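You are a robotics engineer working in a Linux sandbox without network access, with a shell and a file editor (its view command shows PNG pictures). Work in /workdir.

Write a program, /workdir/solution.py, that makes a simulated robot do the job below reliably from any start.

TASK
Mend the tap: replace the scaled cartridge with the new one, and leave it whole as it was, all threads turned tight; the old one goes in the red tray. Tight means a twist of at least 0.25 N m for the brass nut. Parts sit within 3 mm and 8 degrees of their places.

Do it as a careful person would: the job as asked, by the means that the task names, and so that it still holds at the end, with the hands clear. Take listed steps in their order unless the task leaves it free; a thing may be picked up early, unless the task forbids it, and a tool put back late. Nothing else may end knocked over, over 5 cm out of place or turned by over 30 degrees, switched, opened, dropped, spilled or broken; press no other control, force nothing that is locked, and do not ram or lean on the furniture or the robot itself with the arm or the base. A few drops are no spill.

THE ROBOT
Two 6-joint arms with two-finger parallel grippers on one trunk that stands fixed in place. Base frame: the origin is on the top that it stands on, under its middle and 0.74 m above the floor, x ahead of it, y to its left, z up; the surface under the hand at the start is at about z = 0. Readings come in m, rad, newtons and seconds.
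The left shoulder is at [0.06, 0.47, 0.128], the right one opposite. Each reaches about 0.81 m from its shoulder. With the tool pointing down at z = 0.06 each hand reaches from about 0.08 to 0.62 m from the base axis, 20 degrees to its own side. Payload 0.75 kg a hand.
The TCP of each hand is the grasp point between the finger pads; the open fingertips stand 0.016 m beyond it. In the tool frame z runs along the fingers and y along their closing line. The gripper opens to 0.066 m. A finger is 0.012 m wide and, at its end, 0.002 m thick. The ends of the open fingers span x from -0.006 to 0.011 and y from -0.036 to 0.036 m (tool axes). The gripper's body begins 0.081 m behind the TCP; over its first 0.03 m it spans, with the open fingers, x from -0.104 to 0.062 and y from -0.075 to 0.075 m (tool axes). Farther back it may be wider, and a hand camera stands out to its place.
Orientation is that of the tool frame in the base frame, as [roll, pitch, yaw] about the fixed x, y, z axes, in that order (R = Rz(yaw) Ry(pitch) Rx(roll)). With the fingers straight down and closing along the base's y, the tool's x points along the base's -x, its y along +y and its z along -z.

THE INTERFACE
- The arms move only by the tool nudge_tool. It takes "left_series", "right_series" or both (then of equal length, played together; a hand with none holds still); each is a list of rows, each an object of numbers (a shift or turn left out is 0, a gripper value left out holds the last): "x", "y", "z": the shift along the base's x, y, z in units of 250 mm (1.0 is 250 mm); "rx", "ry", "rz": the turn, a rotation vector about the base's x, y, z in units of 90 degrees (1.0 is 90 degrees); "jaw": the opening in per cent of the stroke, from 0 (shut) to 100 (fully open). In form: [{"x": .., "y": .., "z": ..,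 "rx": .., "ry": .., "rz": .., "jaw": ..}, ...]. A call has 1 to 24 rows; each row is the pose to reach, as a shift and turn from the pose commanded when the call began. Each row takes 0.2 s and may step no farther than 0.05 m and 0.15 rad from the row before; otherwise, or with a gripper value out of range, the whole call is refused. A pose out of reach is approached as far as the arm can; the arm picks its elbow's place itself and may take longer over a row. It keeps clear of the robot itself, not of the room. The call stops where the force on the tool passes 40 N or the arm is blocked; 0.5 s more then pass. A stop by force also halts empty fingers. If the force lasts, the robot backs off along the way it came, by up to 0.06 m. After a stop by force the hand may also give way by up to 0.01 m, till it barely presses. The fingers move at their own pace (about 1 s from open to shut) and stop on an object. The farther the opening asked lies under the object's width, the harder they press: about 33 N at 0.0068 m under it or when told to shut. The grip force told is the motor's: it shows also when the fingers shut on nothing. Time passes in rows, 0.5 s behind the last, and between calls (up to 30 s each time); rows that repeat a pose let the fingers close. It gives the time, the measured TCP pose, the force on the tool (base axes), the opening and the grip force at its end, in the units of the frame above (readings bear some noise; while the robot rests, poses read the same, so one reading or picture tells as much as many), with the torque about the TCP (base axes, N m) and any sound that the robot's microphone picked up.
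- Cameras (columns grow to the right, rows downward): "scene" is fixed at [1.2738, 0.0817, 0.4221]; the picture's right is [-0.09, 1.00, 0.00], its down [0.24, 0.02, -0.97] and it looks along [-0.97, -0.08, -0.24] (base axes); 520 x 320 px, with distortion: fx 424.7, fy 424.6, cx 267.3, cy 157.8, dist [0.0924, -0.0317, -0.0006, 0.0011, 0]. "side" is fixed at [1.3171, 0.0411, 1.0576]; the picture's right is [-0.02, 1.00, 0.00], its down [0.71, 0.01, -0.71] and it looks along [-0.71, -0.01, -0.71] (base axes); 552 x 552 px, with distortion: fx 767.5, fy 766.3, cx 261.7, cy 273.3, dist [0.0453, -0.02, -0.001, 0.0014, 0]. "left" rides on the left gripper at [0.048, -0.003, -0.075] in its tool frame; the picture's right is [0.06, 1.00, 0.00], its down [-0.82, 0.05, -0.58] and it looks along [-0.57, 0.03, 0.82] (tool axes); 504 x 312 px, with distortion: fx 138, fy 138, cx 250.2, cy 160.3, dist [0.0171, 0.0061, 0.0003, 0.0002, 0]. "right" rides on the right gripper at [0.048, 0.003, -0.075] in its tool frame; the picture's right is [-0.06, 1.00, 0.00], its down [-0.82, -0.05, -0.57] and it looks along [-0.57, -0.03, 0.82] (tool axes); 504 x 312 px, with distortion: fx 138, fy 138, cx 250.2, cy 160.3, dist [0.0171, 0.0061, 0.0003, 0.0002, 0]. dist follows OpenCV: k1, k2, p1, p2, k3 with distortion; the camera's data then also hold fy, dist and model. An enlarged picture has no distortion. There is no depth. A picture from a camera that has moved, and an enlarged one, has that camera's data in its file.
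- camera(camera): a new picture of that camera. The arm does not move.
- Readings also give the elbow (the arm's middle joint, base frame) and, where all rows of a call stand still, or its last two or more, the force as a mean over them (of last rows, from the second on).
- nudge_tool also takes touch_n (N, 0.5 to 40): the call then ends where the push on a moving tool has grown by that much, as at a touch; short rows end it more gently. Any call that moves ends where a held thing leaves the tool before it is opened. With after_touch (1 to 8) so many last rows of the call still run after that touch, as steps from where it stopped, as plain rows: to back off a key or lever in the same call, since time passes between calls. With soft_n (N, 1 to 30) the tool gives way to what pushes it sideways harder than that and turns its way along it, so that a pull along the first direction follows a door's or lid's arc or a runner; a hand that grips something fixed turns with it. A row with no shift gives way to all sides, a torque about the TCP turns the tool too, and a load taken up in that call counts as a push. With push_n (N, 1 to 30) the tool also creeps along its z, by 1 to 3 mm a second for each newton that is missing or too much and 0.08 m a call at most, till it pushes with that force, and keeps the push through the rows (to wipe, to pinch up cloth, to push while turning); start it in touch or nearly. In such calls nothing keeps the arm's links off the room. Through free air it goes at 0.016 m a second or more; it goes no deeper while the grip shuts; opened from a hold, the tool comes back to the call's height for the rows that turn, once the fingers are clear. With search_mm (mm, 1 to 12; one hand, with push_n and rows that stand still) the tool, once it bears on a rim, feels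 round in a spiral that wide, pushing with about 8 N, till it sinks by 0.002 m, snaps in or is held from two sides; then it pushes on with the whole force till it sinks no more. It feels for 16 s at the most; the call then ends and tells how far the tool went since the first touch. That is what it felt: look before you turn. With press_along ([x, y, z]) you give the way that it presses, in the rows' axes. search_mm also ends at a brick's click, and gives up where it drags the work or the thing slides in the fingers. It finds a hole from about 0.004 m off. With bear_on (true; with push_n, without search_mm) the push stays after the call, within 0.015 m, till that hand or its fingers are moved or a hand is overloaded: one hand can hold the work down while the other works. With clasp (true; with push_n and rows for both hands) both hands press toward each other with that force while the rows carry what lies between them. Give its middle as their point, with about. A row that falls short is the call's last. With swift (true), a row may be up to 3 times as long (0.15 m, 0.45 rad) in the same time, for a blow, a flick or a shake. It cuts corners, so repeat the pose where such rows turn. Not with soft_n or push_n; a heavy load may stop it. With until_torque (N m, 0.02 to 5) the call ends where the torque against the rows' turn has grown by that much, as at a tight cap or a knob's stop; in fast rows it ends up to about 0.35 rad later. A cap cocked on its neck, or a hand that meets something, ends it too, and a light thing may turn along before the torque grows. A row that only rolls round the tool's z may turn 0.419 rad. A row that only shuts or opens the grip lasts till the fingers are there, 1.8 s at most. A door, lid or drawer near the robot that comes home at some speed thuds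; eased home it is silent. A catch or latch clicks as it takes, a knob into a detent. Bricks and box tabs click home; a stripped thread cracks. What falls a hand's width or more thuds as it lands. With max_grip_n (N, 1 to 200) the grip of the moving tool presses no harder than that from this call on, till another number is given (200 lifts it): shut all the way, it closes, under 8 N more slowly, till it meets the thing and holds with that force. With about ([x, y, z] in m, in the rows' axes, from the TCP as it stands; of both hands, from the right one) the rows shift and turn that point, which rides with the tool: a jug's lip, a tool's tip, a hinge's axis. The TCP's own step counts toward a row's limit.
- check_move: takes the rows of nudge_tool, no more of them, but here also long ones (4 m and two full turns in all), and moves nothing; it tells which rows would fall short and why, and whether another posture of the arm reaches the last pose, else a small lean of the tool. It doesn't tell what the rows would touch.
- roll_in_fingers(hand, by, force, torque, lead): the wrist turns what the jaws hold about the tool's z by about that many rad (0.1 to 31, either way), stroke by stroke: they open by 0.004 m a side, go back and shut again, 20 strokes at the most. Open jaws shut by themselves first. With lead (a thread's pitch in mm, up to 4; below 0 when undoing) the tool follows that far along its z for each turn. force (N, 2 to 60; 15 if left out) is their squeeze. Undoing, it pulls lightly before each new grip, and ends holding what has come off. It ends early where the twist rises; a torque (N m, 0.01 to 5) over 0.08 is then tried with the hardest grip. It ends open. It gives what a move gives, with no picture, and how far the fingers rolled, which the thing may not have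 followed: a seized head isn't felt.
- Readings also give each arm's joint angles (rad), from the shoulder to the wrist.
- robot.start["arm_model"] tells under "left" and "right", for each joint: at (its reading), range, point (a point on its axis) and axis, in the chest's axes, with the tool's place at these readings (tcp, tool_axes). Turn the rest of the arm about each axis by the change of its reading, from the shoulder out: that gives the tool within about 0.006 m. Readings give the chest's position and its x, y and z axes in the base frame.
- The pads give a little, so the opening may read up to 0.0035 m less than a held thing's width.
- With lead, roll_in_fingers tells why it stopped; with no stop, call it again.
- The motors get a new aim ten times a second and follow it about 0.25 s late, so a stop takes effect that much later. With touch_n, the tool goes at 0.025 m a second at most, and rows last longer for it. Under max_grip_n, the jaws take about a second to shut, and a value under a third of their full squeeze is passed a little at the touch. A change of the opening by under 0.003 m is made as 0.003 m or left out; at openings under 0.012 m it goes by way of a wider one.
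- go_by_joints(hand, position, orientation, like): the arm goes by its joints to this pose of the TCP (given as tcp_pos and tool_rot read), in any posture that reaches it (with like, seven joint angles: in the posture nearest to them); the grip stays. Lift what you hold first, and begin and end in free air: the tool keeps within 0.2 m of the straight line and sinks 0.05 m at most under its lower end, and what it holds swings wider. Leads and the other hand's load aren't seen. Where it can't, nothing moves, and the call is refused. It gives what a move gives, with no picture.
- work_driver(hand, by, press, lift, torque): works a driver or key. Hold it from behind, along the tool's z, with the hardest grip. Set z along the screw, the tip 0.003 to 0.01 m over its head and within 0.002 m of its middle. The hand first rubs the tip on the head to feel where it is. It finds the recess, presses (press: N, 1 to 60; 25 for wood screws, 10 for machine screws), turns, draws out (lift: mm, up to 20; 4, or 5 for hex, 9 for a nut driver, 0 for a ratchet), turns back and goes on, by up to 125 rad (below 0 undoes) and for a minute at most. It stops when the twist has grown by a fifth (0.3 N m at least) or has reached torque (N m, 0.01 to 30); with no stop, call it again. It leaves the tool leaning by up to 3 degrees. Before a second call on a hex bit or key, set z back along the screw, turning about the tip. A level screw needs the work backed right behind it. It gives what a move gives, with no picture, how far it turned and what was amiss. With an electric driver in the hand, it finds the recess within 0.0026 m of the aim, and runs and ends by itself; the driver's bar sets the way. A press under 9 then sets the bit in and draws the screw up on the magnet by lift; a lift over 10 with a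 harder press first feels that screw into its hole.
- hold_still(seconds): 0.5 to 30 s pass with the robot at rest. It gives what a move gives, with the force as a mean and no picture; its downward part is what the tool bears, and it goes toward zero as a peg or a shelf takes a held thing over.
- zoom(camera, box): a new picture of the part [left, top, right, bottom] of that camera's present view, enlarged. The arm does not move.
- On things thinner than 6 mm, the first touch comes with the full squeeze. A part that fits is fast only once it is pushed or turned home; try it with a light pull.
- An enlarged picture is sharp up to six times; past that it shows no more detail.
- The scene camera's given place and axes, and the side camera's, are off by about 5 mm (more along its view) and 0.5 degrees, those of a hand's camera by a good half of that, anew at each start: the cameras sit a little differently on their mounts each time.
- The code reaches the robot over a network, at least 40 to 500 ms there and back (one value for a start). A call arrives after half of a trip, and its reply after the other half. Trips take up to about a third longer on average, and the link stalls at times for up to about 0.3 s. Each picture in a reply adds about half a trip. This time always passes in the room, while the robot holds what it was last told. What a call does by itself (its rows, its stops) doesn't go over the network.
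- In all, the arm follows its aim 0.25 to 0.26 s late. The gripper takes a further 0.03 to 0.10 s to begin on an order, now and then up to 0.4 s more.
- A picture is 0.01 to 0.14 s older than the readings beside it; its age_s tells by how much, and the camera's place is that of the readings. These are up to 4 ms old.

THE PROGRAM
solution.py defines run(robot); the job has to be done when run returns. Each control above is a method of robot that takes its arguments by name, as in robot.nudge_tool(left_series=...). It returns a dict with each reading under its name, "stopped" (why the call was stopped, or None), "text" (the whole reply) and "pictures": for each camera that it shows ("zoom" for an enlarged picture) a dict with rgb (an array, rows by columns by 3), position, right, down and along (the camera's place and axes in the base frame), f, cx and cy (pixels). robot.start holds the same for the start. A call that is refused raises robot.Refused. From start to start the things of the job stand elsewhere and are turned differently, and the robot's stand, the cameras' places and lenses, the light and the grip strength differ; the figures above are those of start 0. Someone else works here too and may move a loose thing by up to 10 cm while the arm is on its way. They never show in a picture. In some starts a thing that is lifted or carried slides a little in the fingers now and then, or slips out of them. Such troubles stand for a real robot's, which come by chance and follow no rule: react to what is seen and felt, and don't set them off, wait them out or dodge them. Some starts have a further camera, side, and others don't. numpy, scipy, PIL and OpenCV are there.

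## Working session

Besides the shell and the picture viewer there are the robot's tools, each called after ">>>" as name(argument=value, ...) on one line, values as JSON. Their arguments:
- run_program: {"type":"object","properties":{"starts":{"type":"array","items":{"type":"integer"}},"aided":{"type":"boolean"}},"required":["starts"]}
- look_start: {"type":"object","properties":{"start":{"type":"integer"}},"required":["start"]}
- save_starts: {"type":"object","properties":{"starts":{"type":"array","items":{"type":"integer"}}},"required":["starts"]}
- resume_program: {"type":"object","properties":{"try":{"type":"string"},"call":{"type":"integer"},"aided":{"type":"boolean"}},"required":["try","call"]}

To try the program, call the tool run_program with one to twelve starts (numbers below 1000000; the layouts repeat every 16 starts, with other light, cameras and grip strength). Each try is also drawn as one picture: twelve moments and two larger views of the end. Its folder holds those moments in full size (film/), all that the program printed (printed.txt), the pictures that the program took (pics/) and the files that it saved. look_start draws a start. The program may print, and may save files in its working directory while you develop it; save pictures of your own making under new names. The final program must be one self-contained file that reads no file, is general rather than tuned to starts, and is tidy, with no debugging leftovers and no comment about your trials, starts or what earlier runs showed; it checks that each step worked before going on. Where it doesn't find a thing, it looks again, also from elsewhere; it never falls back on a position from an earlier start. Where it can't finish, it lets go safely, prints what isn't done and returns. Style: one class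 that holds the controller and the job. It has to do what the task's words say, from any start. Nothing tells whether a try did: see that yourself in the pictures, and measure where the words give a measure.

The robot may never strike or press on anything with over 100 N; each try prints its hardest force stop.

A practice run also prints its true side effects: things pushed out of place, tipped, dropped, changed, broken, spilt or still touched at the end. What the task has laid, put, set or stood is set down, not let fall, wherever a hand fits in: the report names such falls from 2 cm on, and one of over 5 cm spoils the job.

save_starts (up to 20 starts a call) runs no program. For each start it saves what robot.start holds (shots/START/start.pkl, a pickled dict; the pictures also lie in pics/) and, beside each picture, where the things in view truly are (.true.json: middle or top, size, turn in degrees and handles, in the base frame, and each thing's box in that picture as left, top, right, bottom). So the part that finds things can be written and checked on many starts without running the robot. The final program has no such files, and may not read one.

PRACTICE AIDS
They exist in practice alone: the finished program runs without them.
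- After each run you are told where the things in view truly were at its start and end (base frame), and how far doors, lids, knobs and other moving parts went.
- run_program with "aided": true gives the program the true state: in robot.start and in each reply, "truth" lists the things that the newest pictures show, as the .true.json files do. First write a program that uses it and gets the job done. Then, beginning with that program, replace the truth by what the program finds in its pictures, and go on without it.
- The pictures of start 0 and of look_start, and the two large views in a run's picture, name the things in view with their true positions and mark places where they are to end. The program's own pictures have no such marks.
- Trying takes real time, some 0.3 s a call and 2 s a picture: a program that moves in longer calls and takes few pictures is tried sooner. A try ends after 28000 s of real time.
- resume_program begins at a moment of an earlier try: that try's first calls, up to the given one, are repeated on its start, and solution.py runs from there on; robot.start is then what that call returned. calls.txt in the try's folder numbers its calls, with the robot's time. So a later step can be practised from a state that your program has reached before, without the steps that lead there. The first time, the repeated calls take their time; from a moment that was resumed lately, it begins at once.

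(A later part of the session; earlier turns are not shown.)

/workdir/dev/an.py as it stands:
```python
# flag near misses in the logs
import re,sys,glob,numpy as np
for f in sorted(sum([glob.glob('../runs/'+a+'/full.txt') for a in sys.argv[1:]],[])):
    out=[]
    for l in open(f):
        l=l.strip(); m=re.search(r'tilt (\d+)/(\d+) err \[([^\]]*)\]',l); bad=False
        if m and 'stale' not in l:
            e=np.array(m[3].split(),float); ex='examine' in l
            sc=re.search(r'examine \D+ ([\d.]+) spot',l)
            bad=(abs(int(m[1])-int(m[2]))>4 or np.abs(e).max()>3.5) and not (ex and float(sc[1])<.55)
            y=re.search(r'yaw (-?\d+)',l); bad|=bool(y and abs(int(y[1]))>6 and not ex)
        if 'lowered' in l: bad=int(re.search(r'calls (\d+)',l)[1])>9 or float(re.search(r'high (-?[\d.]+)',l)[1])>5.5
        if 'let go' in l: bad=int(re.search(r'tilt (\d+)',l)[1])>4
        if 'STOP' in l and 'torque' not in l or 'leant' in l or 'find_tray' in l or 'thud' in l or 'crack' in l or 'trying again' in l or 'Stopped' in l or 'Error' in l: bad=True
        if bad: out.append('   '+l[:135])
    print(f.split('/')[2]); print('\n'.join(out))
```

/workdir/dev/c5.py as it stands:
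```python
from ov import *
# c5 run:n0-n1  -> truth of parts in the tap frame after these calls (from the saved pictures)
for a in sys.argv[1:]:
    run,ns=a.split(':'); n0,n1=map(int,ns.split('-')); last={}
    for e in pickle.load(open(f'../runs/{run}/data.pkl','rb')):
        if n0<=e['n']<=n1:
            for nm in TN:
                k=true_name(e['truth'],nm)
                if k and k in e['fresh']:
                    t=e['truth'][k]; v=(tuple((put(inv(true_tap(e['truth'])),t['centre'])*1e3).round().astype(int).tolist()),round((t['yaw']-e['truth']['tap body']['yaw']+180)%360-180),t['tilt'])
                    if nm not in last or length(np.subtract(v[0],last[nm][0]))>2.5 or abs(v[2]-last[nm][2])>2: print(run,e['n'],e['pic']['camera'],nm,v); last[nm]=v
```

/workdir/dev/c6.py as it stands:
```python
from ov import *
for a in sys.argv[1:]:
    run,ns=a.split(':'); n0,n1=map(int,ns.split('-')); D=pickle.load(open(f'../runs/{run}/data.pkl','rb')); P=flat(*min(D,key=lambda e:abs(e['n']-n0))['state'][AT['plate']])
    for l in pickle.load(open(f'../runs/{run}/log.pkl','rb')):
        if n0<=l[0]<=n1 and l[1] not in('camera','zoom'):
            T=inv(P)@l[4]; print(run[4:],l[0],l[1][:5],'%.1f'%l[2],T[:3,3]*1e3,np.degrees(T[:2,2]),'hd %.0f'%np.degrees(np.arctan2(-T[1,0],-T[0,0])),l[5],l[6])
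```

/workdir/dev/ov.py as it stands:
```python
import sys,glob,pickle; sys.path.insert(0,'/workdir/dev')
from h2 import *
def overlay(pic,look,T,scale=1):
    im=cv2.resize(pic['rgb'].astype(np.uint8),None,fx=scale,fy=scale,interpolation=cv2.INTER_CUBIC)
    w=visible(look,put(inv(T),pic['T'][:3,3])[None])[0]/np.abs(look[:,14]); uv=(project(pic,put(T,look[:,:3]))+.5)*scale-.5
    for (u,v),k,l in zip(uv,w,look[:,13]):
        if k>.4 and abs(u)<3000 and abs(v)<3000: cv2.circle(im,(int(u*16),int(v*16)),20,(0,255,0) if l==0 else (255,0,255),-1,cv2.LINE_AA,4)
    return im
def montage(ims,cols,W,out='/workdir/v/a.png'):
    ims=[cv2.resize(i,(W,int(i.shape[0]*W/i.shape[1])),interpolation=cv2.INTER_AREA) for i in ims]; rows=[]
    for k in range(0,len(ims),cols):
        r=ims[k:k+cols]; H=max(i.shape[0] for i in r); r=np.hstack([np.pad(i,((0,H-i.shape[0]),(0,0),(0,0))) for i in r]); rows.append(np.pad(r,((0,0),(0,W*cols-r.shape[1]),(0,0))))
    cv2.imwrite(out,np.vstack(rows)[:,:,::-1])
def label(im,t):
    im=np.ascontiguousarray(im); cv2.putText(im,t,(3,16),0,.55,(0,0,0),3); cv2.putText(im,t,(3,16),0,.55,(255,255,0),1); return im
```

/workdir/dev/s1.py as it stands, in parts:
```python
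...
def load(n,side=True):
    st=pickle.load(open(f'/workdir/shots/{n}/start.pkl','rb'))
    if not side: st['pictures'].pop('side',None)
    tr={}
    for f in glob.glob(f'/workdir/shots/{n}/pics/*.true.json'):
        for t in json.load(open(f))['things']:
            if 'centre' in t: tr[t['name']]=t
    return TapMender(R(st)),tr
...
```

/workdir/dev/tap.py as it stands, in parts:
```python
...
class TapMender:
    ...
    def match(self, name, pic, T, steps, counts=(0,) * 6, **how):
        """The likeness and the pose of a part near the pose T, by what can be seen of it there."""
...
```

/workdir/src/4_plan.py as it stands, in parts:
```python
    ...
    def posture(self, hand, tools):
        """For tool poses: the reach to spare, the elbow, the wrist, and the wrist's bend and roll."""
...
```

```bash
cd /workdir/dev; export OMP_NUM_THREADS=1 OPENBLAS_NUM_THREADS=1; python3 c6.py 033_start101:300-321; python3 c5.py 033_start101:275-336 | grep nut; for r in ../runs/03[23]_start*; do echo -n "$(basename $r) undo: "; awk '/===== take_off nut/{f=1} /===== take_off old/{f=0} f&&/spin/{printf "%s ",$4}' $r/full.txt; echo -n " | tight: "; awk '/===== tighten/{f=1} f&&/spin/{printf "%s ",$4}' $r/full.txt; echo; done
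```

```text
start101 301 nudge 747.7 [ -0.1  -0.6 112.4] [-0.4 -0.2] hd -146 0.0661 [-0.3, -0.8, -1.5]
start101 302 nudge 749.8 [  0.   -0.4 112.5] [-0.2 -0.2] hd -146 0.0482 [0.5, 1.3, -0.2]
start101 303 nudge 754.0 [ -0.1  -0.2 113.7] [-0.1 -0.3] hd -179 0.0482 [0.8, 0.7, 2.0]
start101 304 nudge 755.8 [ -1.9  -0.9 117.4] [-1.  -0.6] hd -179 0.0482 [-1.2, -1.4, -22.5]
start101 305 nudge 757.6 [ -2.   -0.9 117.1] [-0.2 -0.2] hd -179 0.0482 [-4.6, -6.9, -1.0]
start101 306 nudge 759.5 [ -1.8  -0.8 117.1] [-0.2 -0.2] hd -179 0.0482 [-4.1, -7.1, 1.9]
start101 307 nudge 761.3 [ -1.7  -0.7 117.1] [-0.2 -0.3] hd -179 0.0482 [-3.3, -4.7, 4.4]
start101 308 nudge 763.1 [ -1.6  -0.7 117.1] [-0.2 -0.3] hd -179 0.0482 [-1.8, -2.2, -0.1]
start101 309 nudge 764.5 [ -1.4  -0.8 117.2] [-0.  -0.3] hd -179 0.0661 [0.8, -0.1, 1.4]
start101 310 nudge 770.1 [  6.5   1.8 141.2] [-7.5 -2. ] hd 105 0.0661 [-1.5, -3.4, -1.1]
start101 311 nudge 775.3 [ 12.1   3.4 148. ] [-16.6  -4.3] hd 15 0.0661 [1.0, 2.0, 1.4]
start101 313 nudge 777.9 [  6.4   1.5 134.6] [-16.   -4.4] hd 15 0.0661 [-0.3, -1.2, -1.8]
start101 315 nudge 779.9 [  6.4   1.6 134.9] [-16.   -4.4] hd 15 0.0661 [-0.4, -0.4, -0.1]
start101 316 nudge 782.0 [  1.6   0.  116.9] [-16.1  -4.5] hd 15 0.0661 [1.0, 2.5, 0.5]
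start101 317 nudge 784.1 [  1.2   0.5 116.7] [-16.1  -4.4] hd 15 0.0491 [0.8, 2.3, 0.1]
start101 318 nudge 786.0 [  0.6   1.1 160.1] [-15.7  -4.5] hd 15 0.0092 [0.2, 0.6, -1.8]
start101 319 hold_ 788.6 [  0.8   0.9 160.5] [-15.7  -4.6] hd 15 0.0 [-0.6, -2.9, -1.1]
start101 320 nudge 790.6 [  0.6   1.6 160.5] [-15.8  -4.4] hd 15 0.0661 [-0.4, -0.5, -0.4]
start101 321 nudge 792.6 [  2.3   2.4 198.8] [-14.5  -4.1] hd 15 0.0661 [0.6, 1.1, -0.1]
033_start101 275 right nut ((0, -1, 102), 0, 0)
033_start101 312 right nut ((0, 0, 106), -101, 0)
032_start1 undo: 5.69 5.69 5.69 5.70  | tight: -5.69 -5.69 -5.69 -3.30 -0.16 
032_start14 undo: 5.70 5.70 5.70 5.69  | tight: -5.69 -5.69 -5.69 -3.20 -0.05 
032_start2 undo: 5.70 5.69 5.69 5.69  | tight: -5.69 -5.69 -5.70 -2.65 -0.05 
032_start23 undo: 5.69 5.70 5.69 5.69  | tight: -5.69 -5.69 -5.69 -3.27 -0.14 
032_start3 undo: 5.69 5.69 5.69 5.70  | tight: -5.70 -5.69 -5.69 -2.42 -0.11 
032_start5 undo: 5.69 5.70 5.70 5.69  | tight: -5.69 -5.70 -5.69 -3.20 -0.07 
032_start6 undo: 5.69 5.70 5.69 5.70  | tight: -5.69 -5.69 -5.69 -3.21 -0.07 
032_start9 undo: 5.70 5.70 5.69 5.70  | tight: -5.69 -5.69 -5.69 -3.38 -0.17 
033_start100 undo: 5.69 5.69 5.69 5.69  | tight: -5.69 -5.69 -5.69 -3.17 -0.04 
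033_start101 undo: 5.69 5.69 5.70  | tight: 
033_start102 undo: 5.69 5.69 5.69 5.70  | tight: -5.70 -5.70 -5.70 -2.14 -0.09 
033_start103 undo: 5.70 5.69 5.69 5.69  | tight: -5.69 -5.69 -5.69 -3.41 -0.08 
033_start104 undo: 5.69 5.69 5.69 5.69  | tight: -5.69 -5.70 -5.70 -5.69 -5.69 -2.21 -0.04 
033_start105 undo: 5.70 5.69 5.69 5.70  | tight: -5.70 -5.69 -5.70 -2.76 -0.04 
033_start106 undo: 5.70 5.69 5.69 5.69  | tight: -5.69 -5.69 -5.69 -2.73 -0.03 
033_start107 undo: 5.69 5.69 5.69 5.69  | tight: -5.69 -5.69 -5.69 -2.16 -0.07 
033_start108 undo: 5.69 5.69 5.70 5.70  | tight: -5.70 -5.69 -5.69 -3.24 -0.14 
033_start109 undo: 5.69 5.69 5.69 5.69  | tight: -5.69 -5.69 -5.69 -5.68 -0.73 -0.08 
033_start110 undo: 5.70 5.69 5.69 5.69  | tight: -5.69 -5.69 -5.70 -3.25 -0.13 
```

```bash
cd /workdir/dev; export OMP_NUM_THREADS=1 OPENBLAS_NUM_THREADS=1; python3 c5.py 033_start101:44-160 | grep lever;  awk '/===== put_on lever/{f=1} f' ../runs/033_start105/full.txt | cut -c1-175 | grep -v "reg  " | head -90; python3 c5.py 033_start105:380-800 | grep lever
```

```text
033_start101 44 right lever ((37, -1, 158), 0, 0)
033_start101 51 right lever ((39, -4, 117), 12, 60)
033_start101 127 right lever ((27, -21, 112), -8, 76)
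033_start101 132 right lever ((97, -50, 29), 165, 165)
[395 703s] ===== put_on lever
[399 711s] locate lever [0.81, 0.49] [250  41  24] tilt 0/0 err [-1.6 -1.5 -0.5] yaw 1
[402 714s] locate lever [0.85, 0.49] [250  40  24] tilt 0/0 err [-0.7 -0.8 -0.5] yaw 0
[405 720s] closed on lever r [236.3  49.5  29.8] tilt [ 2.2 -8.1] hd -76 F [0.7, 1.1, 0.3] Mz 0.01 w 0.0446
[407 722s] hold lever [0.85, 0.85] d [0.6 0.4] 0.0 tilt 1/1 err [-1.6 -1.5 -1.1] yaw 1
[408 726s] STOP nudge_tool stopped in row 11 (right hand): the held thing left the tool; the commanded pose is now th
the lever slipped out of the fingers; trying again
[409 728s] search lever [249  43 163]
[426 758s] examine lever 0.65 spot [75  0 90] tilt 111/174 err [223.2   1.6  23.1]
[431 783s] reg BAD [ 0.1  0.8 -0.8] [(20, 66), (0, 43), (14, 24)]
[432 783s] locate lever [0.0]
the lever isn't where it was; trying again
[432 783s] search lever [60 -1 48]
[440 807s] TEXT nudge_tool ['left hand out of reach, approached as far as the arm can: row 17 (row 17: joint 4 at its end (1 is at the shoulder); short by 0.003 m and 0.']
[441 809s] TEXT nudge_tool ['left hand out of reach, approached as far as the arm can: row 8 (row 8: joint 4 at its end (1 is at the shoulder); short by 0.003 m and 0.05']
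[442 811s] TEXT nudge_tool ['left hand out of reach, approached as far as the arm can: row 4 (row 4: joint 4 at its end (1 is at the shoulder); short by 0.003 m and 0.07']
[445 818s] TEXT nudge_tool ['left hand out of reach, approached as far as the arm can: row 5 (row 5: joint 4 at its end (1 is at the shoulder); short by 0.004 m and 0.12']
[449 824s] TEXT nudge_tool ['left hand out of reach, approached as far as the arm can: row 1 (row 1: joint 4, 5 at its end (1 is at the shoulder); short by 0.008 m and 0']
[450 826s] TEXT nudge_tool ['left hand out of reach, approached as far as the arm can: row 3 (row 3: joint 4, 5 at its end (1 is at the shoulder); short by 0.003 m and 0']
[451 827s] TEXT nudge_tool ['left hand out of reach, approached as far as the arm can: row 3 (row 3: joint 4, 5 at its end (1 is at the shoulder); short by 0.004 m and 0']
[452 828s] TEXT nudge_tool ['left hand out of reach, approached as far as the arm can: row 2 (row 2: joint 4, 5 at its end (1 is at the shoulder); short by 0.003 m and 0']
[455 828s] examine lever 0.48 spot [ 60 -39  44] tilt 71/174 err [286.5  23.8   6.4]
[456 836s] TEXT nudge_tool ['left hand out of reach, approached as far as the arm can: row 1 (row 1: joint 4, 5 at its end (1 is at the shoulder); short by 0.008 m and 0']
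[461 846s] TEXT nudge_tool ['left hand out of reach, approached as far as the arm can: row 3 (row 3: joint 4 at its end (1 is at the shoulder); short by 0.003 m and 0.14']
[462 848s] TEXT nudge_tool ['left hand out of reach, approached as far as the arm can: row 5 (row 5: joint 4 at its end (1 is at the shoulder); short by 0.003 m and 0.08']
[463 849s] TEXT nudge_tool ['left hand out of reach, approached as far as the arm can: row 3 (row 3: joint 4 at its end (1 is at the shoulder); short by 0.003 m and 0.10']
[466 849s] examine lever 0.00 spot [57 27 44] tilt 109/174 err [227.5 -22.1  23.3]
[467 855s] TEXT nudge_tool ['left hand out of reach, approached as far as the arm can: row 3 (row 3: joint 4 at its end (1 is at the shoulder); short by 0.0 m and 0.087 ']
[468 856s] TEXT nudge_tool ['left hand out of reach, approached as far as the arm can: row 3 (row 3: joint 4 at its end (1 is at the shoulder); short by 0.001 m and 0.14']
[473 869s] TEXT nudge_tool ['left hand out of reach, approached as far as the arm can: row 11 (row 11: joint 4 at its end (1 is at the shoulder); short by 0.008 m and 0.']
[474 871s] TEXT nudge_tool ['left hand out of reach, approached as far as the arm can: row 8 (row 8: joint 4 at its end (1 is at the shoulder); short by 0.004 m and 0.08']
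[477 871s] examine lever 0.48 spot [ 411 -203   20] tilt 109/174 err [156.5 356.   15.6]
[478 878s] TEXT nudge_tool ['left hand out of reach, approached as far as the arm can: row 4 (row 4: joint 4, 5 at its end (1 is at the shoulder); short by 0.031 m and 0']
[480 885s] TEXT nudge_tool ['left hand out of reach, approached as far as the arm can: row 11 (row 11: joint 4, 5 at its end (1 is at the shoulder); short by 0.003 m and']
[481 888s] TEXT nudge_tool ['left hand out of reach, approached as far as the arm can: row 10 (row 10: joint 4 at its end (1 is at the shoulder); short by 0.001 m and 0.']
[483 890s] TEXT nudge_tool ['left hand out of reach, approached as far as the arm can: row 2 (row 2: joint 4, 5 at its end (1 is at the shoulder); short by 0.014 m and 0']
[484 892s] TEXT nudge_tool ['left hand out of reach, approached as far as the arm can: row 8 (row 8: joint 4, 5 at its end (1 is at the shoulder); short by 0.005 m and 0']
[487 897s] TEXT nudge_tool ['left hand out of reach, approached as far as the arm can: row 1 (row 1: joint 4, 5 at its end (1 is at the shoulder); short by 0.005 m and 0']
[489 904s] TEXT nudge_tool ['left hand out of reach, approached as far as the arm can: row 9 (row 9: joint 4 at its end (1 is at the shoulder); short by 0.003 m and 0.07']
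[493 912s] TEXT nudge_tool ['left hand out of reach, approached as far as the arm can: row 10 (row 10: joint 4 at its end (1 is at the shoulder); short by 0.001 m and 0.']
[494 914s] TEXT nudge_tool ['left hand out of reach, approached as far as the arm can: row 7 (row 7: joint 4 at its end (1 is at the shoulder); short by 0.001 m and 0.08']
[497 914s] examine lever 0.84 spot [210 159  20] tilt 173/174 err [-1.1 -1.5  0.8]
[502 935s] locate lever [0.74] [214 158  11] tilt 172/174 err [-3.6 -1.1  0.1]
[503 938s] TEXT nudge_tool ['left hand out of reach, approached as far as the arm can: row 5 (row 5: joint 6 at its end (1 is at the shoulder); short by 0.006 m and 0.15']
[504 941s] STOP nudge_tool stopped in row 14 (left hand): the force on the tool passed its limit at 64 N (the reading
the arm was stopped on its way; trying again
[509 951s] locate lever [0.79] [215 158  11] tilt 173/174 err [-5.  -2.   0.2]
[512 954s] locate lever [0.8] [214 158  12] tilt 173/174 err [-5.2 -3.3  0.4]
[515 959s] closed on lever l [198.6 148.8  29.2] tilt [-1.  47.5] hd 102 F [-0.8, 0.3, -0.2] Mz -0.04 w 0.0452
[517 961s] hold lever [0.59, 0.7] d [-1.5  2.3] 10.8 tilt 172/174 err [-4.3 -3.6  0.8]
[520 974s] TEXT nudge_tool ['left hand out of reach, approached as far as the arm can: row 7 (row 7: joint 5 at its end (1 is at the shoulder); short by 0.008 m and 0.12']
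[521 976s] TEXT nudge_tool ['left hand out of reach, approached as far as the arm can: row 6 (row 6: joint 5 at its end (1 is at the shoulder); short by 0.006 m and 0.03']
[524 976s] hold lever [0.65, 0.66, 0.65, 0.68] d [-0.5  8.4] -0.0 tilt 93/101 err [ -3.4  -0.8 -10.1]
[525 979s] TEXT nudge_tool ['left hand out of reach, approached as far as the arm can: row 6 (row 6: joint 5 at its end (1 is at the shoulder); short by 0.01 m and 0.07 ']
[526 984s] let go lever tilt 97 l [196.7  21.5 211.2] tilt [ 7.5 25.5] hd -61 F [3.9, -4.2, 0.8] Mz -0.06 w 0.0452
[527 985s] TEXT nudge_tool ['left hand out of reach, approached as far as the arm can: row 4 (row 4: joint 5 at its end (1 is at the shoulder); short by 0.01 m and 0.07 ']
[528 986s] TEXT nudge_tool ['heard: thud']
[529 987s] TEXT nudge_tool ['left hand out of reach, approached as far as the arm can: row 1 (row 1: joint 5 at its end (1 is at the shoulder); short by 0.01 m and 0.052']
[530 988s] search lever [211 -47  28]
[537 1008s] TEXT nudge_tool ['left hand out of reach, approached as far as the arm can: row 12 (row 12: joint 4 at its end (1 is at the shoulder); short by 0.001 m and 0.']
[538 1010s] TEXT nudge_tool ['left hand out of reach, approached as far as the arm can: row 7 (row 7: joint 4 at its end (1 is at the shoulder); short by 0.0 m and 0.087 ']
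[542 1020s] TEXT nudge_tool ['left hand out of reach, approached as far as the arm can: row 3 (row 3: joint 4, 6 at its end (1 is at the shoulder); short by 0.005 m and 0']
[545 1022s] TEXT nudge_tool ['left hand out of reach, approached as far as the arm can: row 1 (row 1: joint 4, 6 at its end (1 is at the shoulder); short by 0.005 m and 0']
[546 1024s] TEXT nudge_tool ['left hand out of reach, approached as far as the arm can: row 10 (row 10: joint 4 at its end (1 is at the shoulder); short by 0.001 m and 0.']
[547 1026s] TEXT nudge_tool ['left hand out of reach, approached as far as the arm can: row 8 (row 8: joint 4 at its end (1 is at the shoulder); short by 0.001 m and 0.14']
[548 1028s] TEXT nudge_tool ['left hand out of reach, approached as far as the arm can: row 5 (row 5: joint 4 at its end (1 is at the shoulder); short by 0.001 m and 0.08']
[551 1028s] examine lever 0.76 spot [144  78  28] tilt 90/90 err [-1.  -0.5  0.8]
[552 1036s] TEXT nudge_tool ['left hand out of reach, approached as far as the arm can: row 4 (row 4: joint 4 at its end (1 is at the shoulder); short by 0.001 m and 0.08']
[559 1053s] locate lever [0.7] [152  43  27] tilt 90/90 err [ 0.3 -0.7 -2.8]
[562 1056s] locate lever [0.56] [151  45  24] tilt 91/90 err [ 0.4 -2.9 -5.1]
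[565 1061s] closed on lever r [144.8  61.   35.8] tilt [-13.6  -4.1] hd -9 F [0.2, 0.3, 0.0] Mz -0.05 w 0.0439
[567 1063s] hold lever [0.49, 0.75] d [-0.6 -5.6] 5.0 tilt 96/94 err [-0.1 -3.2 -2.5]
[571 1075s] hold lever [0.69, 0.68] d [-0.1  0.2] -0.0 tilt 98/97 err [-1.1 -1.1 -2. ]
[572 1078s] let go lever tilt 98 r [197.9 -31.1  35.8] tilt [ 17.2 -15.1] hd 85 F [-3.9, -6.9, 4.8] Mz 0.02 w 0.0439
[576 1084s] search lever [213 -20  28]
[594 1120s] examine lever 0.87 spot [201   6  28] tilt 176/176 err [-1.3 -2.2  1.7]
[601 1144s] locate lever [0.73] [217   8  19] tilt 175/176 err [-2.8 -0.8  0.8]
[604 1147s] locate lever [0.74] [217   8  19] tilt 175/176 err [-3.5 -1.2  0.8]
[607 1152s] closed on lever l [202.6   2.4  36.8] tilt [-4.7 45.6] hd 104 F [-0.4, 0.5, -0.7] Mz 0.03 w 0.0439
[609 1154s] hold lever [0.66, 0.71] d [-0.6  2. ] 2.2 tilt 175/176 err [-4.3 -3.3  0.3]
[611 1162s] TEXT nudge_tool ['left hand out of reach, approached as far as the arm can: row 10 (row 10: joint 4 at its end (1 is at the shoulder); short by 0.003 m and 0.']
[612 1163s] TEXT nudge_tool ['left hand out of reach, approached as far as the arm can: row 1 (row 1: joint 4 at its end (1 is at the shoulder); short by 0.003 m and 0.07']
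[614 1163s] hold lever [0.64, 0.65] d [-2.  4.] 0.0 tilt 118/117 err [-6.5 -4.  -7.1]
[615 1165s] TEXT nudge_tool ['left hand out of reach, approached as far as the arm can: row 3 (row 3: joint 5 at its end (1 is at the shoulder); short by 0.002 m and 0.05']
[615 1165s] let go lever tilt 130 l [233.5  21.5  89.4] tilt [24.6 11.5] hd 99 F [-1.6, 2.3, -0.7] Mz -0.03 w 0.0439
[616 1166s] TEXT nudge_tool ['left hand out of reach, approached as far as the arm can: row 1 (row 1: joint 5 at its end (1 is at the shoulder); short by 0.007 m and 0.12']
[618 1168s] TEXT nudge_tool ['left hand out of reach, approached as far as the arm can: row 1 (row 1: joint 5 at its end (1 is at the shoulder); short by 0.022 m and 0.03']
[619 1170s] search lever [231  27  28]
[621 1172s] TEXT nudge_tool ['left hand out of reach, approached as far as the arm can: row 4 (row 4: joint 5 at its end (1 is at the shoulder); short by 0.014 m and 0.0 ']
[622 1173s] STOP nudge_tool stopped in row 3 (left hand): the force on the tool passed its limit at 40 N (the readings
033_start105 394 right lever ((268, 28, 26), -31, 0)
033_start105 407 right lever ((268, 29, 37), -31, 1)
033_start105 414 right lever ((234, 155, 12), 3, 174)
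033_start105 517 left lever ((236, 153, 24), 3, 174)
033_start105 522 left lever ((164, 14, 166), 178, 101)
033_start105 535 left lever ((152, 22, 26), -96, 90)
033_start105 567 right lever ((154, 23, 38), -96, 94)
033_start105 570 right lever ((234, -20, 38), 1, 97)
033_start105 582 right lever ((237, 3, 18), -8, 176)
033_start105 609 left lever ((239, 2, 30), -8, 176)
033_start105 613 left lever ((264, 13, 84), 6, 117)
033_start105 627 left lever ((309, -18, 16), -7, 178)
033_start105 693 left lever ((288, 33, 16), 42, 178)
```

```bash
cd /workdir/dev; export OMP_NUM_THREADS=1 OPENBLAS_NUM_THREADS=1; python3 - <<'E'
from ov import *
from s1 import load
np.set_printoptions(precision=2)
b,tr=load(9); m=b.now['arm_model']['left']; print(m['range'],m['at']); print(np.round(m['axis'],2))
for e in pickle.load(open('../runs/033_start105/data.pkl','rb')):
    if 415<e['n']<470 and e['kind']=='wide':
        p=e['pic']; print(e['n'],p['camera'],p['q'], 'bend/roll', np.array(b.posture(p['camera'],p['tool'])[3:]))
E
python3 c6.py 033_start105:426-446; sed -n 425,447p ../runs/033_start105/calls.txt | cut -c1-200
```

```text
[[-3.05433, 3.05433], [-1.81514, 1.22173], [0.0, 0.0], [0.03491, 3.10669], [-3.05433, 3.05433], [-1.8326, 2.19911], [-3.05433, 3.05433]] [0.00122, -0.0377, 0.0, 1.35472, -0.00087, 1.8326, 0.00175]
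[[ 0.    0.   -1.  ]
 [ 0.    1.    0.  ]
 [ 0.    0.    0.  ]
 [ 0.    1.    0.  ]
 [-0.97  0.   -0.25]
 [ 0.    1.    0.  ]
 [ 0.01 -0.    1.  ]]
417 right [ 1.04  0.53  0.81  0.42  1.6  -0.98] bend/roll [ 1.58 -1.02]
420 right [ 1.02  0.45  1.06 -0.24  1.42  1.  ] bend/roll [1.4  0.97]
424 right [ 0.72  0.44  1.07  0.41  1.42 -0.93] bend/roll [ 1.4  -0.97]
431 left [ 0.85  0.22  2.04  0.44 -0.32  0.86] bend/roll [0.32 2.26]
438 left [ 0.82  0.5   0.88 -2.89 -1.43  2.53] bend/roll [1.42 0.59]
443 left [ 0.95  0.53  0.75 -3.06 -1.58 -0.87] bend/roll [ 1.56 -2.3 ]
447 left [ 0.8   0.72  0.53 -3.05 -1.71  2.73] bend/roll [1.7  0.39]
453 left [ 0.81  0.8   0.41 -3.06 -1.82  2.36] bend/roll [1.8  0.76]
458 left [ 0.86  0.75  0.75 -2.84 -1.48  2.31] bend/roll [1.46 0.81]
464 left [ 0.97  0.73  0.75 -3.06 -1.48  0.53] bend/roll [1.47 2.59]
start105 427 nudge 774.3 [-58.1 305.2 333.6] [0.  0.1] hd -107 0.066 [0.7, 1.1, 0.3]
start105 428 go_by 775.3 [ 438.6 -190.3  335.6] [-0.4 -0.1] hd -163 0.066 [-0.8, 0.1, -0.2]
start105 429 nudge 779.0 [ 205.2 -130.6  205.7] [-36.3   4.8] hd -132 0.066 [1.0, -0.2, 0.2]
start105 430 nudge 782.7 [ 141.8 -102.4  138.1] [-52.7  -2.9] hd -95 0.066 [-0.6, -0.1, 0.5]
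start105 433 nudge 784.3 [ 141.9 -101.7  137.3] [-52.6  -2.9] hd -95 0.066 [-0.3, 0.3, 1.1]
start105 434 nudge 786.4 [141.3 -99.8 187.2] [-52.6  -2.4] hd -95 0.066 [0.7, -2.3, 0.9]
start105 435 nudge 790.5 [ 76.7 -48.5 344. ] [-55.2  12.1] hd -94 0.066 [-3.6, 2.4, -0.1]
start105 436 nudge 794.4 [129.5  56.4 282.8] [-20.5  43.2] hd 141 0.066 [-3.8, 3.5, -1.5]
start105 437 nudge 798.1 [127.4 -50.9 237.1] [-17.7  13.3] hd 143 0.066 [-0.7, 1.9, -1.0]
start105 439 nudge 803.0 [129.3 -38.6 233.6] [-17.6   8.9] hd 75 0.066 [-0.3, 0.1, -2.1]
start105 440 nudge 807.1 [132.9 -20.2 233.8] [-17.9   5.9] hd -8 0.066 [3.8, -4.1, 1.7]
start105 441 nudge 809.4 [137.  -16.5 241. ] [-17.5   5.9] hd -41 0.066 [-1.5, 2.4, -2.0]
start105 442 nudge 811.0 [140.  -13.9 251.8] [-15.8   5.7] hd -60 0.066 [-3.8, 5.1, -3.1]
start105 444 nudge 816.1 [133.3 -50.6 248.6] [-27.    6.4] hd 63 0.066 [-0.8, 0.7, 0.8]
start105 445 nudge 817.8 [128.2 -59.3 235.2] [-25.5   5.2] hd 82 0.066 [-3.7, 2.9, -2.4]
start105 446 nudge 822.3 [112.8 -93.1 213.2] [-10.7   3.4] hd 155 0.066 [-3.9, 4.9, -2.8]
425 758.9 s zoom
426 759.2 s zoom
427 774.3 s nudge_tool
428 775.3 s go_by_joints
429 779.0 s nudge_tool
430 782.7 s nudge_tool
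431 782.9 s camera
432 783.2 s zoom
433 784.3 s nudge_tool
434 786.4 s nudge_tool
435 790.5 s nudge_tool
436 794.4 s nudge_tool
437 798.1 s nudge_tool
438 798.3 s camera
439 803.0 s nudge_tool
440 807.1 s nudge_tool
441 809.4 s nudge_tool
442 811.0 s nudge_tool
443 811.1 s camera
444 816.1 s nudge_tool
445 817.8 s nudge_tool
446 822.3 s nudge_tool
447 822.5 s camera
```

```bash
cd /workdir/dev; export OMP_NUM_THREADS=1 OPENBLAS_NUM_THREADS=1; grep -c "out of reach" ../runs/03[0-3]*/full.txt | grep -v ":0"; awk '/^\[622 /{f=1} f' ../runs/033_start105/full.txt | cut -c1-175 | grep -v "reg  " | grep -v "out of reach" | head -70; python3 an.py '033_*' | cut -c1-170 | grep -v "start101\|start105" | head -60
```

```text
../runs/033_start101/full.txt:31
../runs/033_start105/full.txt:72
[622 1173s] STOP nudge_tool stopped in row 3 (left hand): the force on the tool passed its limit at 40 N (the readings
the arm was stopped on its way; trying again
[622 1173s] search lever [231  27  28]
[642 1205s] examine lever 0.80 spot [273  -9  20] tilt 177/178 err [-1.8 -2.3  1.5]
[647 1223s] locate lever [0.8] [288 -13  18] tilt 176/178 err [-1.7 -2.   2. ]
[652 1234s] locate lever [0.33]
the lever isn't where it was; trying again
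[652 1234s] search lever [288 -13  18]
[670 1262s] examine lever 0.84 spot [276  -3  20] tilt 177/178 err [-1.9 -2.2  1.3]
[674 1280s] locate lever [0.76] [288 -13  18] tilt 177/178 err [-1.8 -2.4  1.2]
[678 1290s] locate lever [0.76] [288 -12  18] tilt 177/178 err [-2.7 -2.4  1.2]
[686 1322s] STOP nudge_tool stopped in row 1 (left hand): the held thing left the tool; the commanded pose is now the 
[689 1328s] closed on lever l [251.4 -52.2  83.2] tilt [ 5.5 40.8] hd 3 F [0.3, -1.0, -0.2] Mz -0.01 w 0.0611
the fingers didn't get the lever; trying again
[694 1337s] locate lever [0.26]
the lever isn't where it was; trying again
[694 1337s] search lever [288 -12  18]
[715 1382s] examine lever 0.83 spot [258  15  28] tilt 178/178 err [-0.2 -2.3  1.3]
[720 1404s] locate lever [0.83] [271  21  17] tilt 178/178 err [-1.7 -2.3  0.4]
[724 1409s] locate lever [0.74] [270  21  17] tilt 177/178 err [-0.8 -2.1  1. ]
[731 1424s] closed on lever l [278.9 -21.4 110.3] tilt [-26.4  26.8] hd -173 F [0.9, -1.3, -2.3] Mz 0.02 w 0.0618
the fingers didn't get the lever; trying again
[734 1431s] locate lever [0.74] [270  22  17] tilt 176/178 err [-1.3 -2.7  0.5]
[737 1436s] locate lever [0.74] [270  21  17] tilt 176/178 err [-0.7 -2.4  0.8]
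[744 1450s] closed on lever l [278.5 -19.3 109.6] tilt [-25.7  28. ] hd -174 F [0.1, -0.9, -1.6] Mz 0.04 w 0.0613
the fingers didn't get the lever; trying again
[749 1466s] locate lever [0.91] [271  21  17] tilt 178/178 err [-1.  -2.3 -0. ]
[752 1470s] locate lever [0.9] [271  21  17] tilt 178/178 err [-1.1 -2.6 -0.2]
[759 1485s] closed on lever l [285.  -19.8 106.5] tilt [-22.5  32.7] hd 5 F [1.0, -0.2, -2.1] Mz -0.01 w 0.0616
the fingers didn't get the lever; trying again
[763 1496s] locate lever [0.77] [270  22  17] tilt 177/178 err [-1.  -3.2  0.2]
[766 1500s] locate lever [0.75] [270  22  17] tilt 176/178 err [-0.9 -2.8  0.2]
[773 1515s] closed on lever l [277.8 -19.2 110.4] tilt [-26.6  27.4] hd -173 F [1.3, -2.1, -0.6] Mz 0.03 w 0.061
the fingers didn't get the lever; trying again
[778 1530s] locate lever [0.91] [271  21  16] tilt 178/178 err [-1.3 -2.4 -0.6]
[781 1534s] locate lever [0.91] [270  21  17] tilt 178/178 err [-1.  -2.5 -0.4]
[788 1549s] closed on lever l [284.3 -19.5 106.2] tilt [-22.1  32.8] hd 5 F [0.0, -0.8, -1.9] Mz -0.01 w 0.0613
the fingers didn't get the lever; trying again
Stopped: it went amiss too often. Not done: put the lever on, press the lever home, take the hands away.
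033_start100
   [26 52s] examine new cartridge 0.80 spot [166  44  28] tilt 0/0 err [ 1.3  1.4 -3.8] yaw -4
   [168 292s] locate new cartridge [0.78] [164  49  35] tilt 0/0 err [-0.5 -0.2 -0.1] yaw -7
   [327 547s] lowered dome high 2.0 calls 16 r [  0.9   2.1 115.4] tilt [ 0.1 -8.2] hd -90 F [2.5, 2.3, 0.1] Mz 0.03 w 0.0546
   [45 120s] STOP nudge_tool stopped in row 7 (right hand): the held thing left the tool; the commanded pose is now the
   the lever slipped out of the fingers; trying again
   [72 183s] examine lever 0.68 spot [75  0 90] tilt 98/60 err [ 33.7  35.3 -87.9]
   the lever isn't where it was; trying again
   no clear way; trying again
   [127 345s] find_tray [0. 0.]
   [168 453s] let go lever tilt 90 r [157.  -83.2  38.1] tilt [ 0.1 42.6] hd -89 F [-0.1, -2.2, 6.7] Mz 0.12 w 0.0452
   [207 539s] let go lever tilt 28 r [215.1 -72.4  27.6] tilt [14.6 41.5] hd 81 F [-0.6, -2.1, 4.7] Mz 0.12 w 0.0439
   [240 613s] hold lever [0.58, 0.62] d [-0.8  1.1] 1.3 tilt 28/26 err [ 1.7  0.6 -3.9] yaw -0
   [318 786s] STOP nudge_tool stopped in row 5 (right hand): the held thing left the tool; the commanded pose is now the
   the nut slipped out of the fingers; trying again
   [349 854s] hold nut [0.83, 0.83] d [-1.3  2.2] -0.6 tilt 1/1 err [-4.2 -6.6  1.4]
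   [351 862s] STOP nudge_tool stopped in row 4 (right hand): the held thing left the tool; the commanded pose is now the
   the nut slipped out of the fingers; trying again
   [535 1347s] examine nut 0.60 spot [-420 -216   20] tilt 90/0 err [-127.1 -467.7  -81.7]
   the nut isn't where it was; trying again
   [603 1540s] STOP nudge_tool stopped in row 8 (right hand): the arm was blocked (hand on something outside); the comman
   the arm was stopped on its way; trying again
   [605 1544s] TEXT nudge_tool ['heard: thud, thud']
   [630 1619s] find_tray [0. 0.]
   no clear way; trying again
   no clear way; trying again
   [734 1920s] STOP nudge_tool stopped in row 7 (right hand): the force on the tool passed its limit at 40 N (the reading
   the arm was stopped on its way; trying again
   [744 1949s] find_tray [0. 0.]
   [748 1966s] find_tray [0. 0.]
   [752 1975s] find_tray [0. 0.]
   [757 1988s] find_tray [44.1 95.9]
   [828 2176s] STOP nudge_tool stopped in row 3 (right hand): the force on the tool passed its limit at 40 N (the reading
   the arm was stopped on its way; trying again
   no clear way; trying again
   no clear way; trying again
   no clear way; trying again
   no clear way; trying again
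   Stopped: it went amiss too often. Not done: take the nut off, put the old cartridge in the tray, fit the new cartridge, put the nut on,
033_start102
   [156 342s] find_tray [ 2.1 -0.2]
   [164 352s] locate old cartridge [0.73] [-175   21   40] tilt 1/0 err [-0.  -3.6  1.1] yaw 6
   the new cartridge sits too high; trying again
   [354 714s] lowered dome high 1.3 calls 10 r [  1.1   0.4 112.1] tilt [0.7 0.3] hd 15 F [-1.1, -2.4, -0.2] Mz -0.01 w 0.0546
033_start103
   the new cartridge sits too high; trying again
   [299 487s] lowered nut high 0.4 calls 11 r [  0.8   1.5 116.2] tilt [-2. -8.] hd -105 F [-1.0, 1.2, -3.2] Mz -0.06 w 0.0486
   [384 626s] lowered dome high 1.6 calls 10 r [  1.3   1.2 114.5] tilt [ 0.1 -9.2] hd -90 F [1.6, 1.8, 0.0] Mz -0.03 w 0.0544
033_start104
   [72 134s] hold lever [0.74, 0.82] d [-2.3  0.7] -7.5 tilt 8/2 err [-1.  -1.7 -3.8] yaw 3
   [77 146s] hold lever [0.74, 0.74] d [0.2 0.8] 0.0 tilt 1/6 err [ 1.7 -1.5 -4.9] yaw 2
   [371 591s] lowered dome high 1.3 calls 10 r [  0.8   1.5 113.4] tilt [-2.4 -8.7] hd -105 F [1.5, 2.0, 1.8] Mz 0.01 w 0.0544
   [390 612s] hold lever [0.68, 0.79, 0.83, 0.82] d [-7.  -6.1] -21.3 tilt 21/0 err [ 4.  -1.6 -8. ] yaw 5
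   [394 622s] hold lever [0.77, 0.82] d [2.4 5.1] 3.9 tilt 4/13 err [-1.2 -0.2 -5.8] yaw 2
   [399 627s] hold lever [0.81, 0.82] d [-0.3  0.4] 0.0 tilt 0/9 err [-1.9 -0.2 -5.8] yaw 2
   [252 461s] STOP nudge_tool stopped in row 7 (right hand): the held thing left the tool; the commanded pose is now the
   the nut slipped out of the fingers; trying again
   [389 698s] lowered dome high 0.7 calls 10 r [ -0.2   1.2 114.2] tilt [ 0.1 -8.7] hd -90 F [-0.4, -0.1, -0.1] Mz 0.01 w 0.0549
   [408 726s] STOP nudge_tool stopped in row 11 (right hand): the held thing left the tool; the commanded pose is now th
   the lever slipped out of the fingers; trying again
```

```bash
cd /workdir/dev; export OMP_NUM_THREADS=1 OPENBLAS_NUM_THREADS=1; python3 c6.py 033_start105:676-690 033_start105:722-732 033_start105:752-760; cat ov.py | head -50
```

```text
start105 676 nudge 1290.4 [258.7 -46.1  59.9] [ 8.  40.6] hd 3 0.0659 [-3.3, 2.4, 0.6]
start105 679 nudge 1292.3 [258.6 -46.2  59.9] [ 8.  40.6] hd 3 0.0609 [-1.6, 0.3, 0.9]
start105 680 nudge 1296.8 [254.7 -42.   54.9] [ 5.9 41.3] hd 60 0.0609 [1.4, -0.3, 1.4]
start105 681 nudge 1301.3 [260.5 -24.9  44.4] [ 6.9 40.6] hd 4 0.0602 [-2.5, 3.0, 9.4]
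start105 682 nudge 1305.9 [256.7 -29.6  41.5] [ 5.5 41.5] hd 61 0.0609 [-1.2, 0.3, -0.5]
start105 683 nudge 1310.4 [266.6 -25.7  40. ] [ 8.4 40.5] hd 4 0.0608 [-8.4, 11.7, 9.8]
start105 684 nudge 1315.3 [262.6 -28.5  38.3] [ 6.8 41.2] hd 56 0.0609 [-1.0, 0.4, -0.8]
start105 685 nudge 1319.8 [267.9 -24.2  37.5] [ 8.5 40.5] hd 4 0.061 [-10.3, 11.1, 7.6]
start105 686 nudge 1321.8 [260.3 -25.5  41.9] [ 7.  40.7] hd 3 0.0 [-2.0, 0.9, -0.1]
start105 687 hold_ 1324.0 [260.1 -25.6  42. ] [ 7.  40.7] hd 3 0.0 [-1.1, 0.0, 0.0]
start105 688 nudge 1325.7 [259.4 -23.3  44.6] [ 6.8 41.1] hd 3 0.0604 [-0.2, -0.9, 5.3]
start105 689 nudge 1327.6 [251.4 -52.2  83.2] [ 5.5 40.8] hd 3 0.0611 [0.3, -1.0, -0.2]
start105 690 go_by 1330.4 [251.9 -51.8  81.3] [ 5.4 40.7] hd 3 0.0611 [2.0, -1.7, -1.0]
start105 722 nudge 1409.2 [285.8 -21.6  98.2] [-27.1  27.2] hd 163 0.066 [-0.2, 0.9, 0.0]
start105 725 nudge 1411.2 [285.7 -21.5  98.8] [-27.   27.1] hd 163 0.061 [0.0, 0.7, 0.2]
start105 726 nudge 1413.7 [272.   -6.9  76.7] [-26.5  29.1] hd 163 0.061 [0.3, -0.4, 0.6]
start105 727 nudge 1416.2 [269.7  -7.9  78.1] [-26.6  29.1] hd 163 0.061 [0.5, -1.4, -0.5]
start105 728 nudge 1418.7 [269.3  -7.4  78.5] [-26.7  29.2] hd 163 0.061 [1.1, -1.2, 0.8]
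start105 729 nudge 1420.4 [269.3  -7.8  78.3] [-26.7  29.1] hd 163 0.0 [0.7, -0.4, -0.1]
start105 730 nudge 1422.3 [270.2  -8.6  77.5] [-26.7  29. ] hd 163 0.0618 [0.6, -0.2, -0.6]
start105 731 nudge 1424.3 [278.9 -21.4 110.3] [-26.4  26.8] hd -173 0.0618 [0.9, -1.3, -2.3]
start105 732 nudge 1431.0 [294.9 -35.  113.2] [-26.5  29.2] hd 163 0.0658 [-0.5, 0.8, 0.3]
start105 753 nudge 1472.3 [285.4 -22.1  96.9] [-24.6  32. ] hd -18 0.061 [0.6, 0.8, 0.1]
start105 754 nudge 1474.8 [271.5  -7.4  76.3] [-24.3  31.1] hd -17 0.061 [0.1, -1.4, 0.0]
start105 755 nudge 1477.3 [273.7  -7.3  76.2] [-24.1  31.1] hd -17 0.061 [-1.7, 1.3, -0.3]
start105 756 nudge 1479.8 [273.4  -8.   75.8] [-24.   31.1] hd -18 0.061 [-1.4, 1.9, -0.8]
start105 757 nudge 1481.6 [272.9  -7.3  76.5] [-24.1  31.1] hd -18 0.0 [-1.0, 0.6, -0.7]
start105 758 nudge 1483.3 [272.8  -7.3  76.6] [-24.   31.2] hd -18 0.0616 [-0.5, 0.2, 0.0]
start105 759 nudge 1485.2 [285.  -19.8 106.5] [-22.5  32.7] hd 5 0.0616 [1.0, -0.2, -2.1]
start105 760 nudge 1491.5 [293.7 -29.9 116.3] [-24.9  31.1] hd 79 0.0656 [2.0, -1.6, -0.7]
import sys,glob,pickle; sys.path.insert(0,'/workdir/dev')
from h2 import *
def overlay(pic,look,T,scale=1):
    im=cv2.resize(pic['rgb'].astype(np.uint8),None,fx=scale,fy=scale,interpolation=cv2.INTER_CUBIC)
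    w=visible(look,put(inv(T),pic['T'][:3,3])[None])[0]/np.abs(look[:,14]); uv=(project(pic,put(T,look[:,:3]))+.5)*scale-.5
    for (u,v),k,l in zip(uv,w,look[:,13]):
        if k>.4 and abs(u)<3000 and abs(v)<3000: cv2.circle(im,(int(u*16),int(v*16)),20,(0,255,0) if l==0 else (255,0,255),-1,cv2.LINE_AA,4)
    return im
def montage(ims,cols,W,out='/workdir/v/a.png'):
    ims=[cv2.resize(i,(W,int(i.shape[0]*W/i.shape[1])),interpolation=cv2.INTER_AREA) for i in ims]; rows=[]
    for k in range(0,len(ims),cols):
        r=ims[k:k+cols]; H=max(i.shape[0] for i in r); r=np.hstack([np.pad(i,((0,H-i.shape[0]),(0,0),(0,0))) for i in r]); rows.append(np.pad(r,((0,0),(0,W*cols-r.shape[1]),(0,0))))
    cv2.imwrite(out,np.vstack(rows)[:,:,::-1])
def label(im,t):
    im=np.ascontiguousarray(im); cv2.putText(im,t,(3,16),0,.55,(0,0,0),3); cv2.putText(im,t,(3,16),0,.55,(255,255,0),1); return im
```

```bash
cd /workdir/dev; export OMP_NUM_THREADS=1 OPENBLAS_NUM_THREADS=1; cat > c9.py <<'E'
from ov import *
import re
# Fz and rise in the moves right after each grip, and in the nut's test pull
S={}
for d in sorted(glob.glob('../runs/'+sys.argv[1])):
    L={l[0]:l for l in pickle.load(open(d+'/log.pkl','rb'))}; txt=open(d+'/full.txt').read(); step=''
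    for line in txt.split('\n'):
        if '=====' in line: step=line.split()[3]
        m=re.match(r'\[(\d+) .*closed on (.*?) [lr] ',line)
        if m:
            n=int(m[1]); k=n+1
            while k+1 in L and L[k+1][1]=='nudge_tool': k+=1
            if k in L and L[k][5]>.005 and L[n][5]<.06: S.setdefault((step,m[2]),[]).append((round(L[k][6][2]),k-n,round((L[k][4][2,3]-L[n][4][2,3])*1e3)))
        m=re.match(r'\[(\d+) .*spin 5',line)
        if m:
            n=int(m[1]); r=(L[n+1][4][2,3]-L[n][4][2,3])*1e3
            if abs(L[n+1][6][2]-L[n][6][2])>6 or r>1.5: S.setdefault('pull',[]).append((round(L[n+1][6][2]),round(r,1)))
for k,v in S.items(): print(k,sorted(v))
E
python3 c9.py '03[23]_*' | sed 's/np.float64//g' | cut -c1-700
```

```text
('take_off', 'lever') [(-4, 1, 18), (-4, 1, 19), (-4, 2, 27), (-4, 2, 27), (-4, 2, 30), (-3, 1, 16), (-3, 1, 16), (-3, 1, 16), (-3, 1, 17), (-3, 1, 17), (-3, 1, 18), (-3, 1, 18), (-3, 1, 18), (-3, 1, 18), (-3, 2, 26), (-2, 1, 18), (-2, 1, 18), (-2, 1, 19), (-2, 1, 20), (-1, 1, 12), (-1, 1, 13), (0, 1, 12)]
('take_off', 'dome') [(-3, 1, 49), (-3, 1, 51), (-3, 1, 54), (-3, 2, 63), (-2, 1, 50), (-2, 1, 50), (-2, 1, 50), (-2, 1, 50), (-2, 1, 51), (-2, 1, 51), (-2, 1, 52), (-2, 1, 52), (-2, 1, 52), (-2, 1, 53), (-2, 1, 53), (-2, 1, 55), (-1, 1, 50), (-1, 1, 50), (-1, 1, 51)]
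pull [(-22, (1.9)), (-22, (3.7)), (-21, (1.2)), (-21, (1.7)), (-17, (1.2)), (-15, (0.2)), (-8, (0.1)), (-7, (0.1)), (-3, (0.1)), (-3, (4.7)), (-3, (5.1)), (-3, (6.3)), (-3, (7.2)), (-3, (7.5)), (-2, (0.1)), (-2, (0.1)), (-2, (3.8)), (-2, (4.2)), (-2, (5.0)), (-2, (5.3)), (-2, (5.9)), (-2, (7.1)), (-2, (7.5)), (-2, (8.0)), (-2, (8.3)), (-2, (8.8)), (-1, (6.5)), (-1, (12.7)), (0, (5.4)), (6, (-0.1)), (6, (-0.1))]
('take_off', 'nut') [(-20, 1, 4), (-3, 1, 42), (-3, 1, 43), (-3, 1, 43), (-3, 1, 44), (-3, 1, 44), (-3, 1, 44), (-3, 1, 44), (-2, 1, 42), (-2, 1, 42), (-2, 1, 43), (-2, 1, 43), (-2, 1, 43), (-2, 1, 44), (-2, 1, 44), (-2, 1, 46), (-1, 1, 43), (-1, 1, 44), (-1, 1, 45), (0, 2, 50)]
('take_off', 'old cartridge') [(-4, 1, 28), (-3, 1, 27), (-3, 1, 29), (-3, 1, 29), (-3, 1, 31), (-3, 1, 32), (-2, 1, 28), (-2, 1, 28), (-2, 1, 29), (-2, 1, 29), (-2, 1, 29), (-2, 1, 29), (-2, 1, 29), (-2, 1, 29), (-2, 1, 30), (-2, 1, 31), (-2, 1, 36), (-1, 1, 30)]
('put_on', 'new cartridge') [(-4, 1, 13), (-3, 1, 15), (-2, 1, 12), (-2, 1, 13), (-2, 1, 13), (-2, 1, 14), (-2, 1, 15), (-1, 1, 12), (-1, 1, 13), (-1, 1, 13), (-1, 1, 15), (-1, 1, 15), (-1, 1, 15), (-1, 1, 16), (0, 1, 12), (0, 1, 12), (0, 1, 12), (0, 1, 12), (0, 1, 13), (0, 1, 13), (0, 1, 14), (0, 1, 14), (0, 1, 14), (0, 1, 14), (0, 1, 15), (0, 1, 16), (1, 1, 17)]
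('put_on', 'nut') [(-2, 1, 13), (-2, 1, 14), (-2, 1, 15), (-2, 1, 15), (-1, 1, 13), (-1, 1, 13), (-1, 1, 13), (-1, 1, 13), (-1, 1, 14), (-1, 1, 14), (-1, 1, 14), (-1, 1, 14), (-1, 1, 14), (-1, 1, 14), (-1, 1, 15), (-1, 1, 15), (0, 1, 12), (0, 1, 13), (0, 1, 14)]
('put_on', 'dome') [(-2, 1, 13), (-2, 1, 15), (-1, 1, 12), (-1, 1, 13), (-1, 1, 14), (-1, 1, 14), (-1, 1, 15), (-1, 1, 15), (-1, 1, 15), (-1, 1, 15), (-1, 1, 17), (0, 1, 13), (0, 1, 13), (0, 1, 13), (0, 1, 14), (0, 1, 14), (0, 1, 14), (0, 1, 15)]
('put_on', 'lever') [(-2, 1, 12), (-2, 1, 12), (-2, 1, 13), (-2, 1, 14), (-2, 1, 14), (-2, 1, 14), (-1, 1, 11), (-1, 1, 11), (-1, 1, 11), (-1, 1, 11), (-1, 1, 11), (-1, 1, 11), (-1, 1, 12), (-1, 1, 13), (-1, 1, 13), (-1, 1, 14), (-1, 1, 14), (-1, 1, 15), (-1, 1, 15), (0, 1, 12), (0, 1, 12)]
('stow', 'new cartridge') [(-1, 1, 11), (-1, 1, 12), (-1, 1, 13), (-1, 1, 14), (-1, 1, 15), (0, 1, 11), (0, 1, 11), (0, 1, 12), (0, 1, 13), (0, 1, 13)]
```

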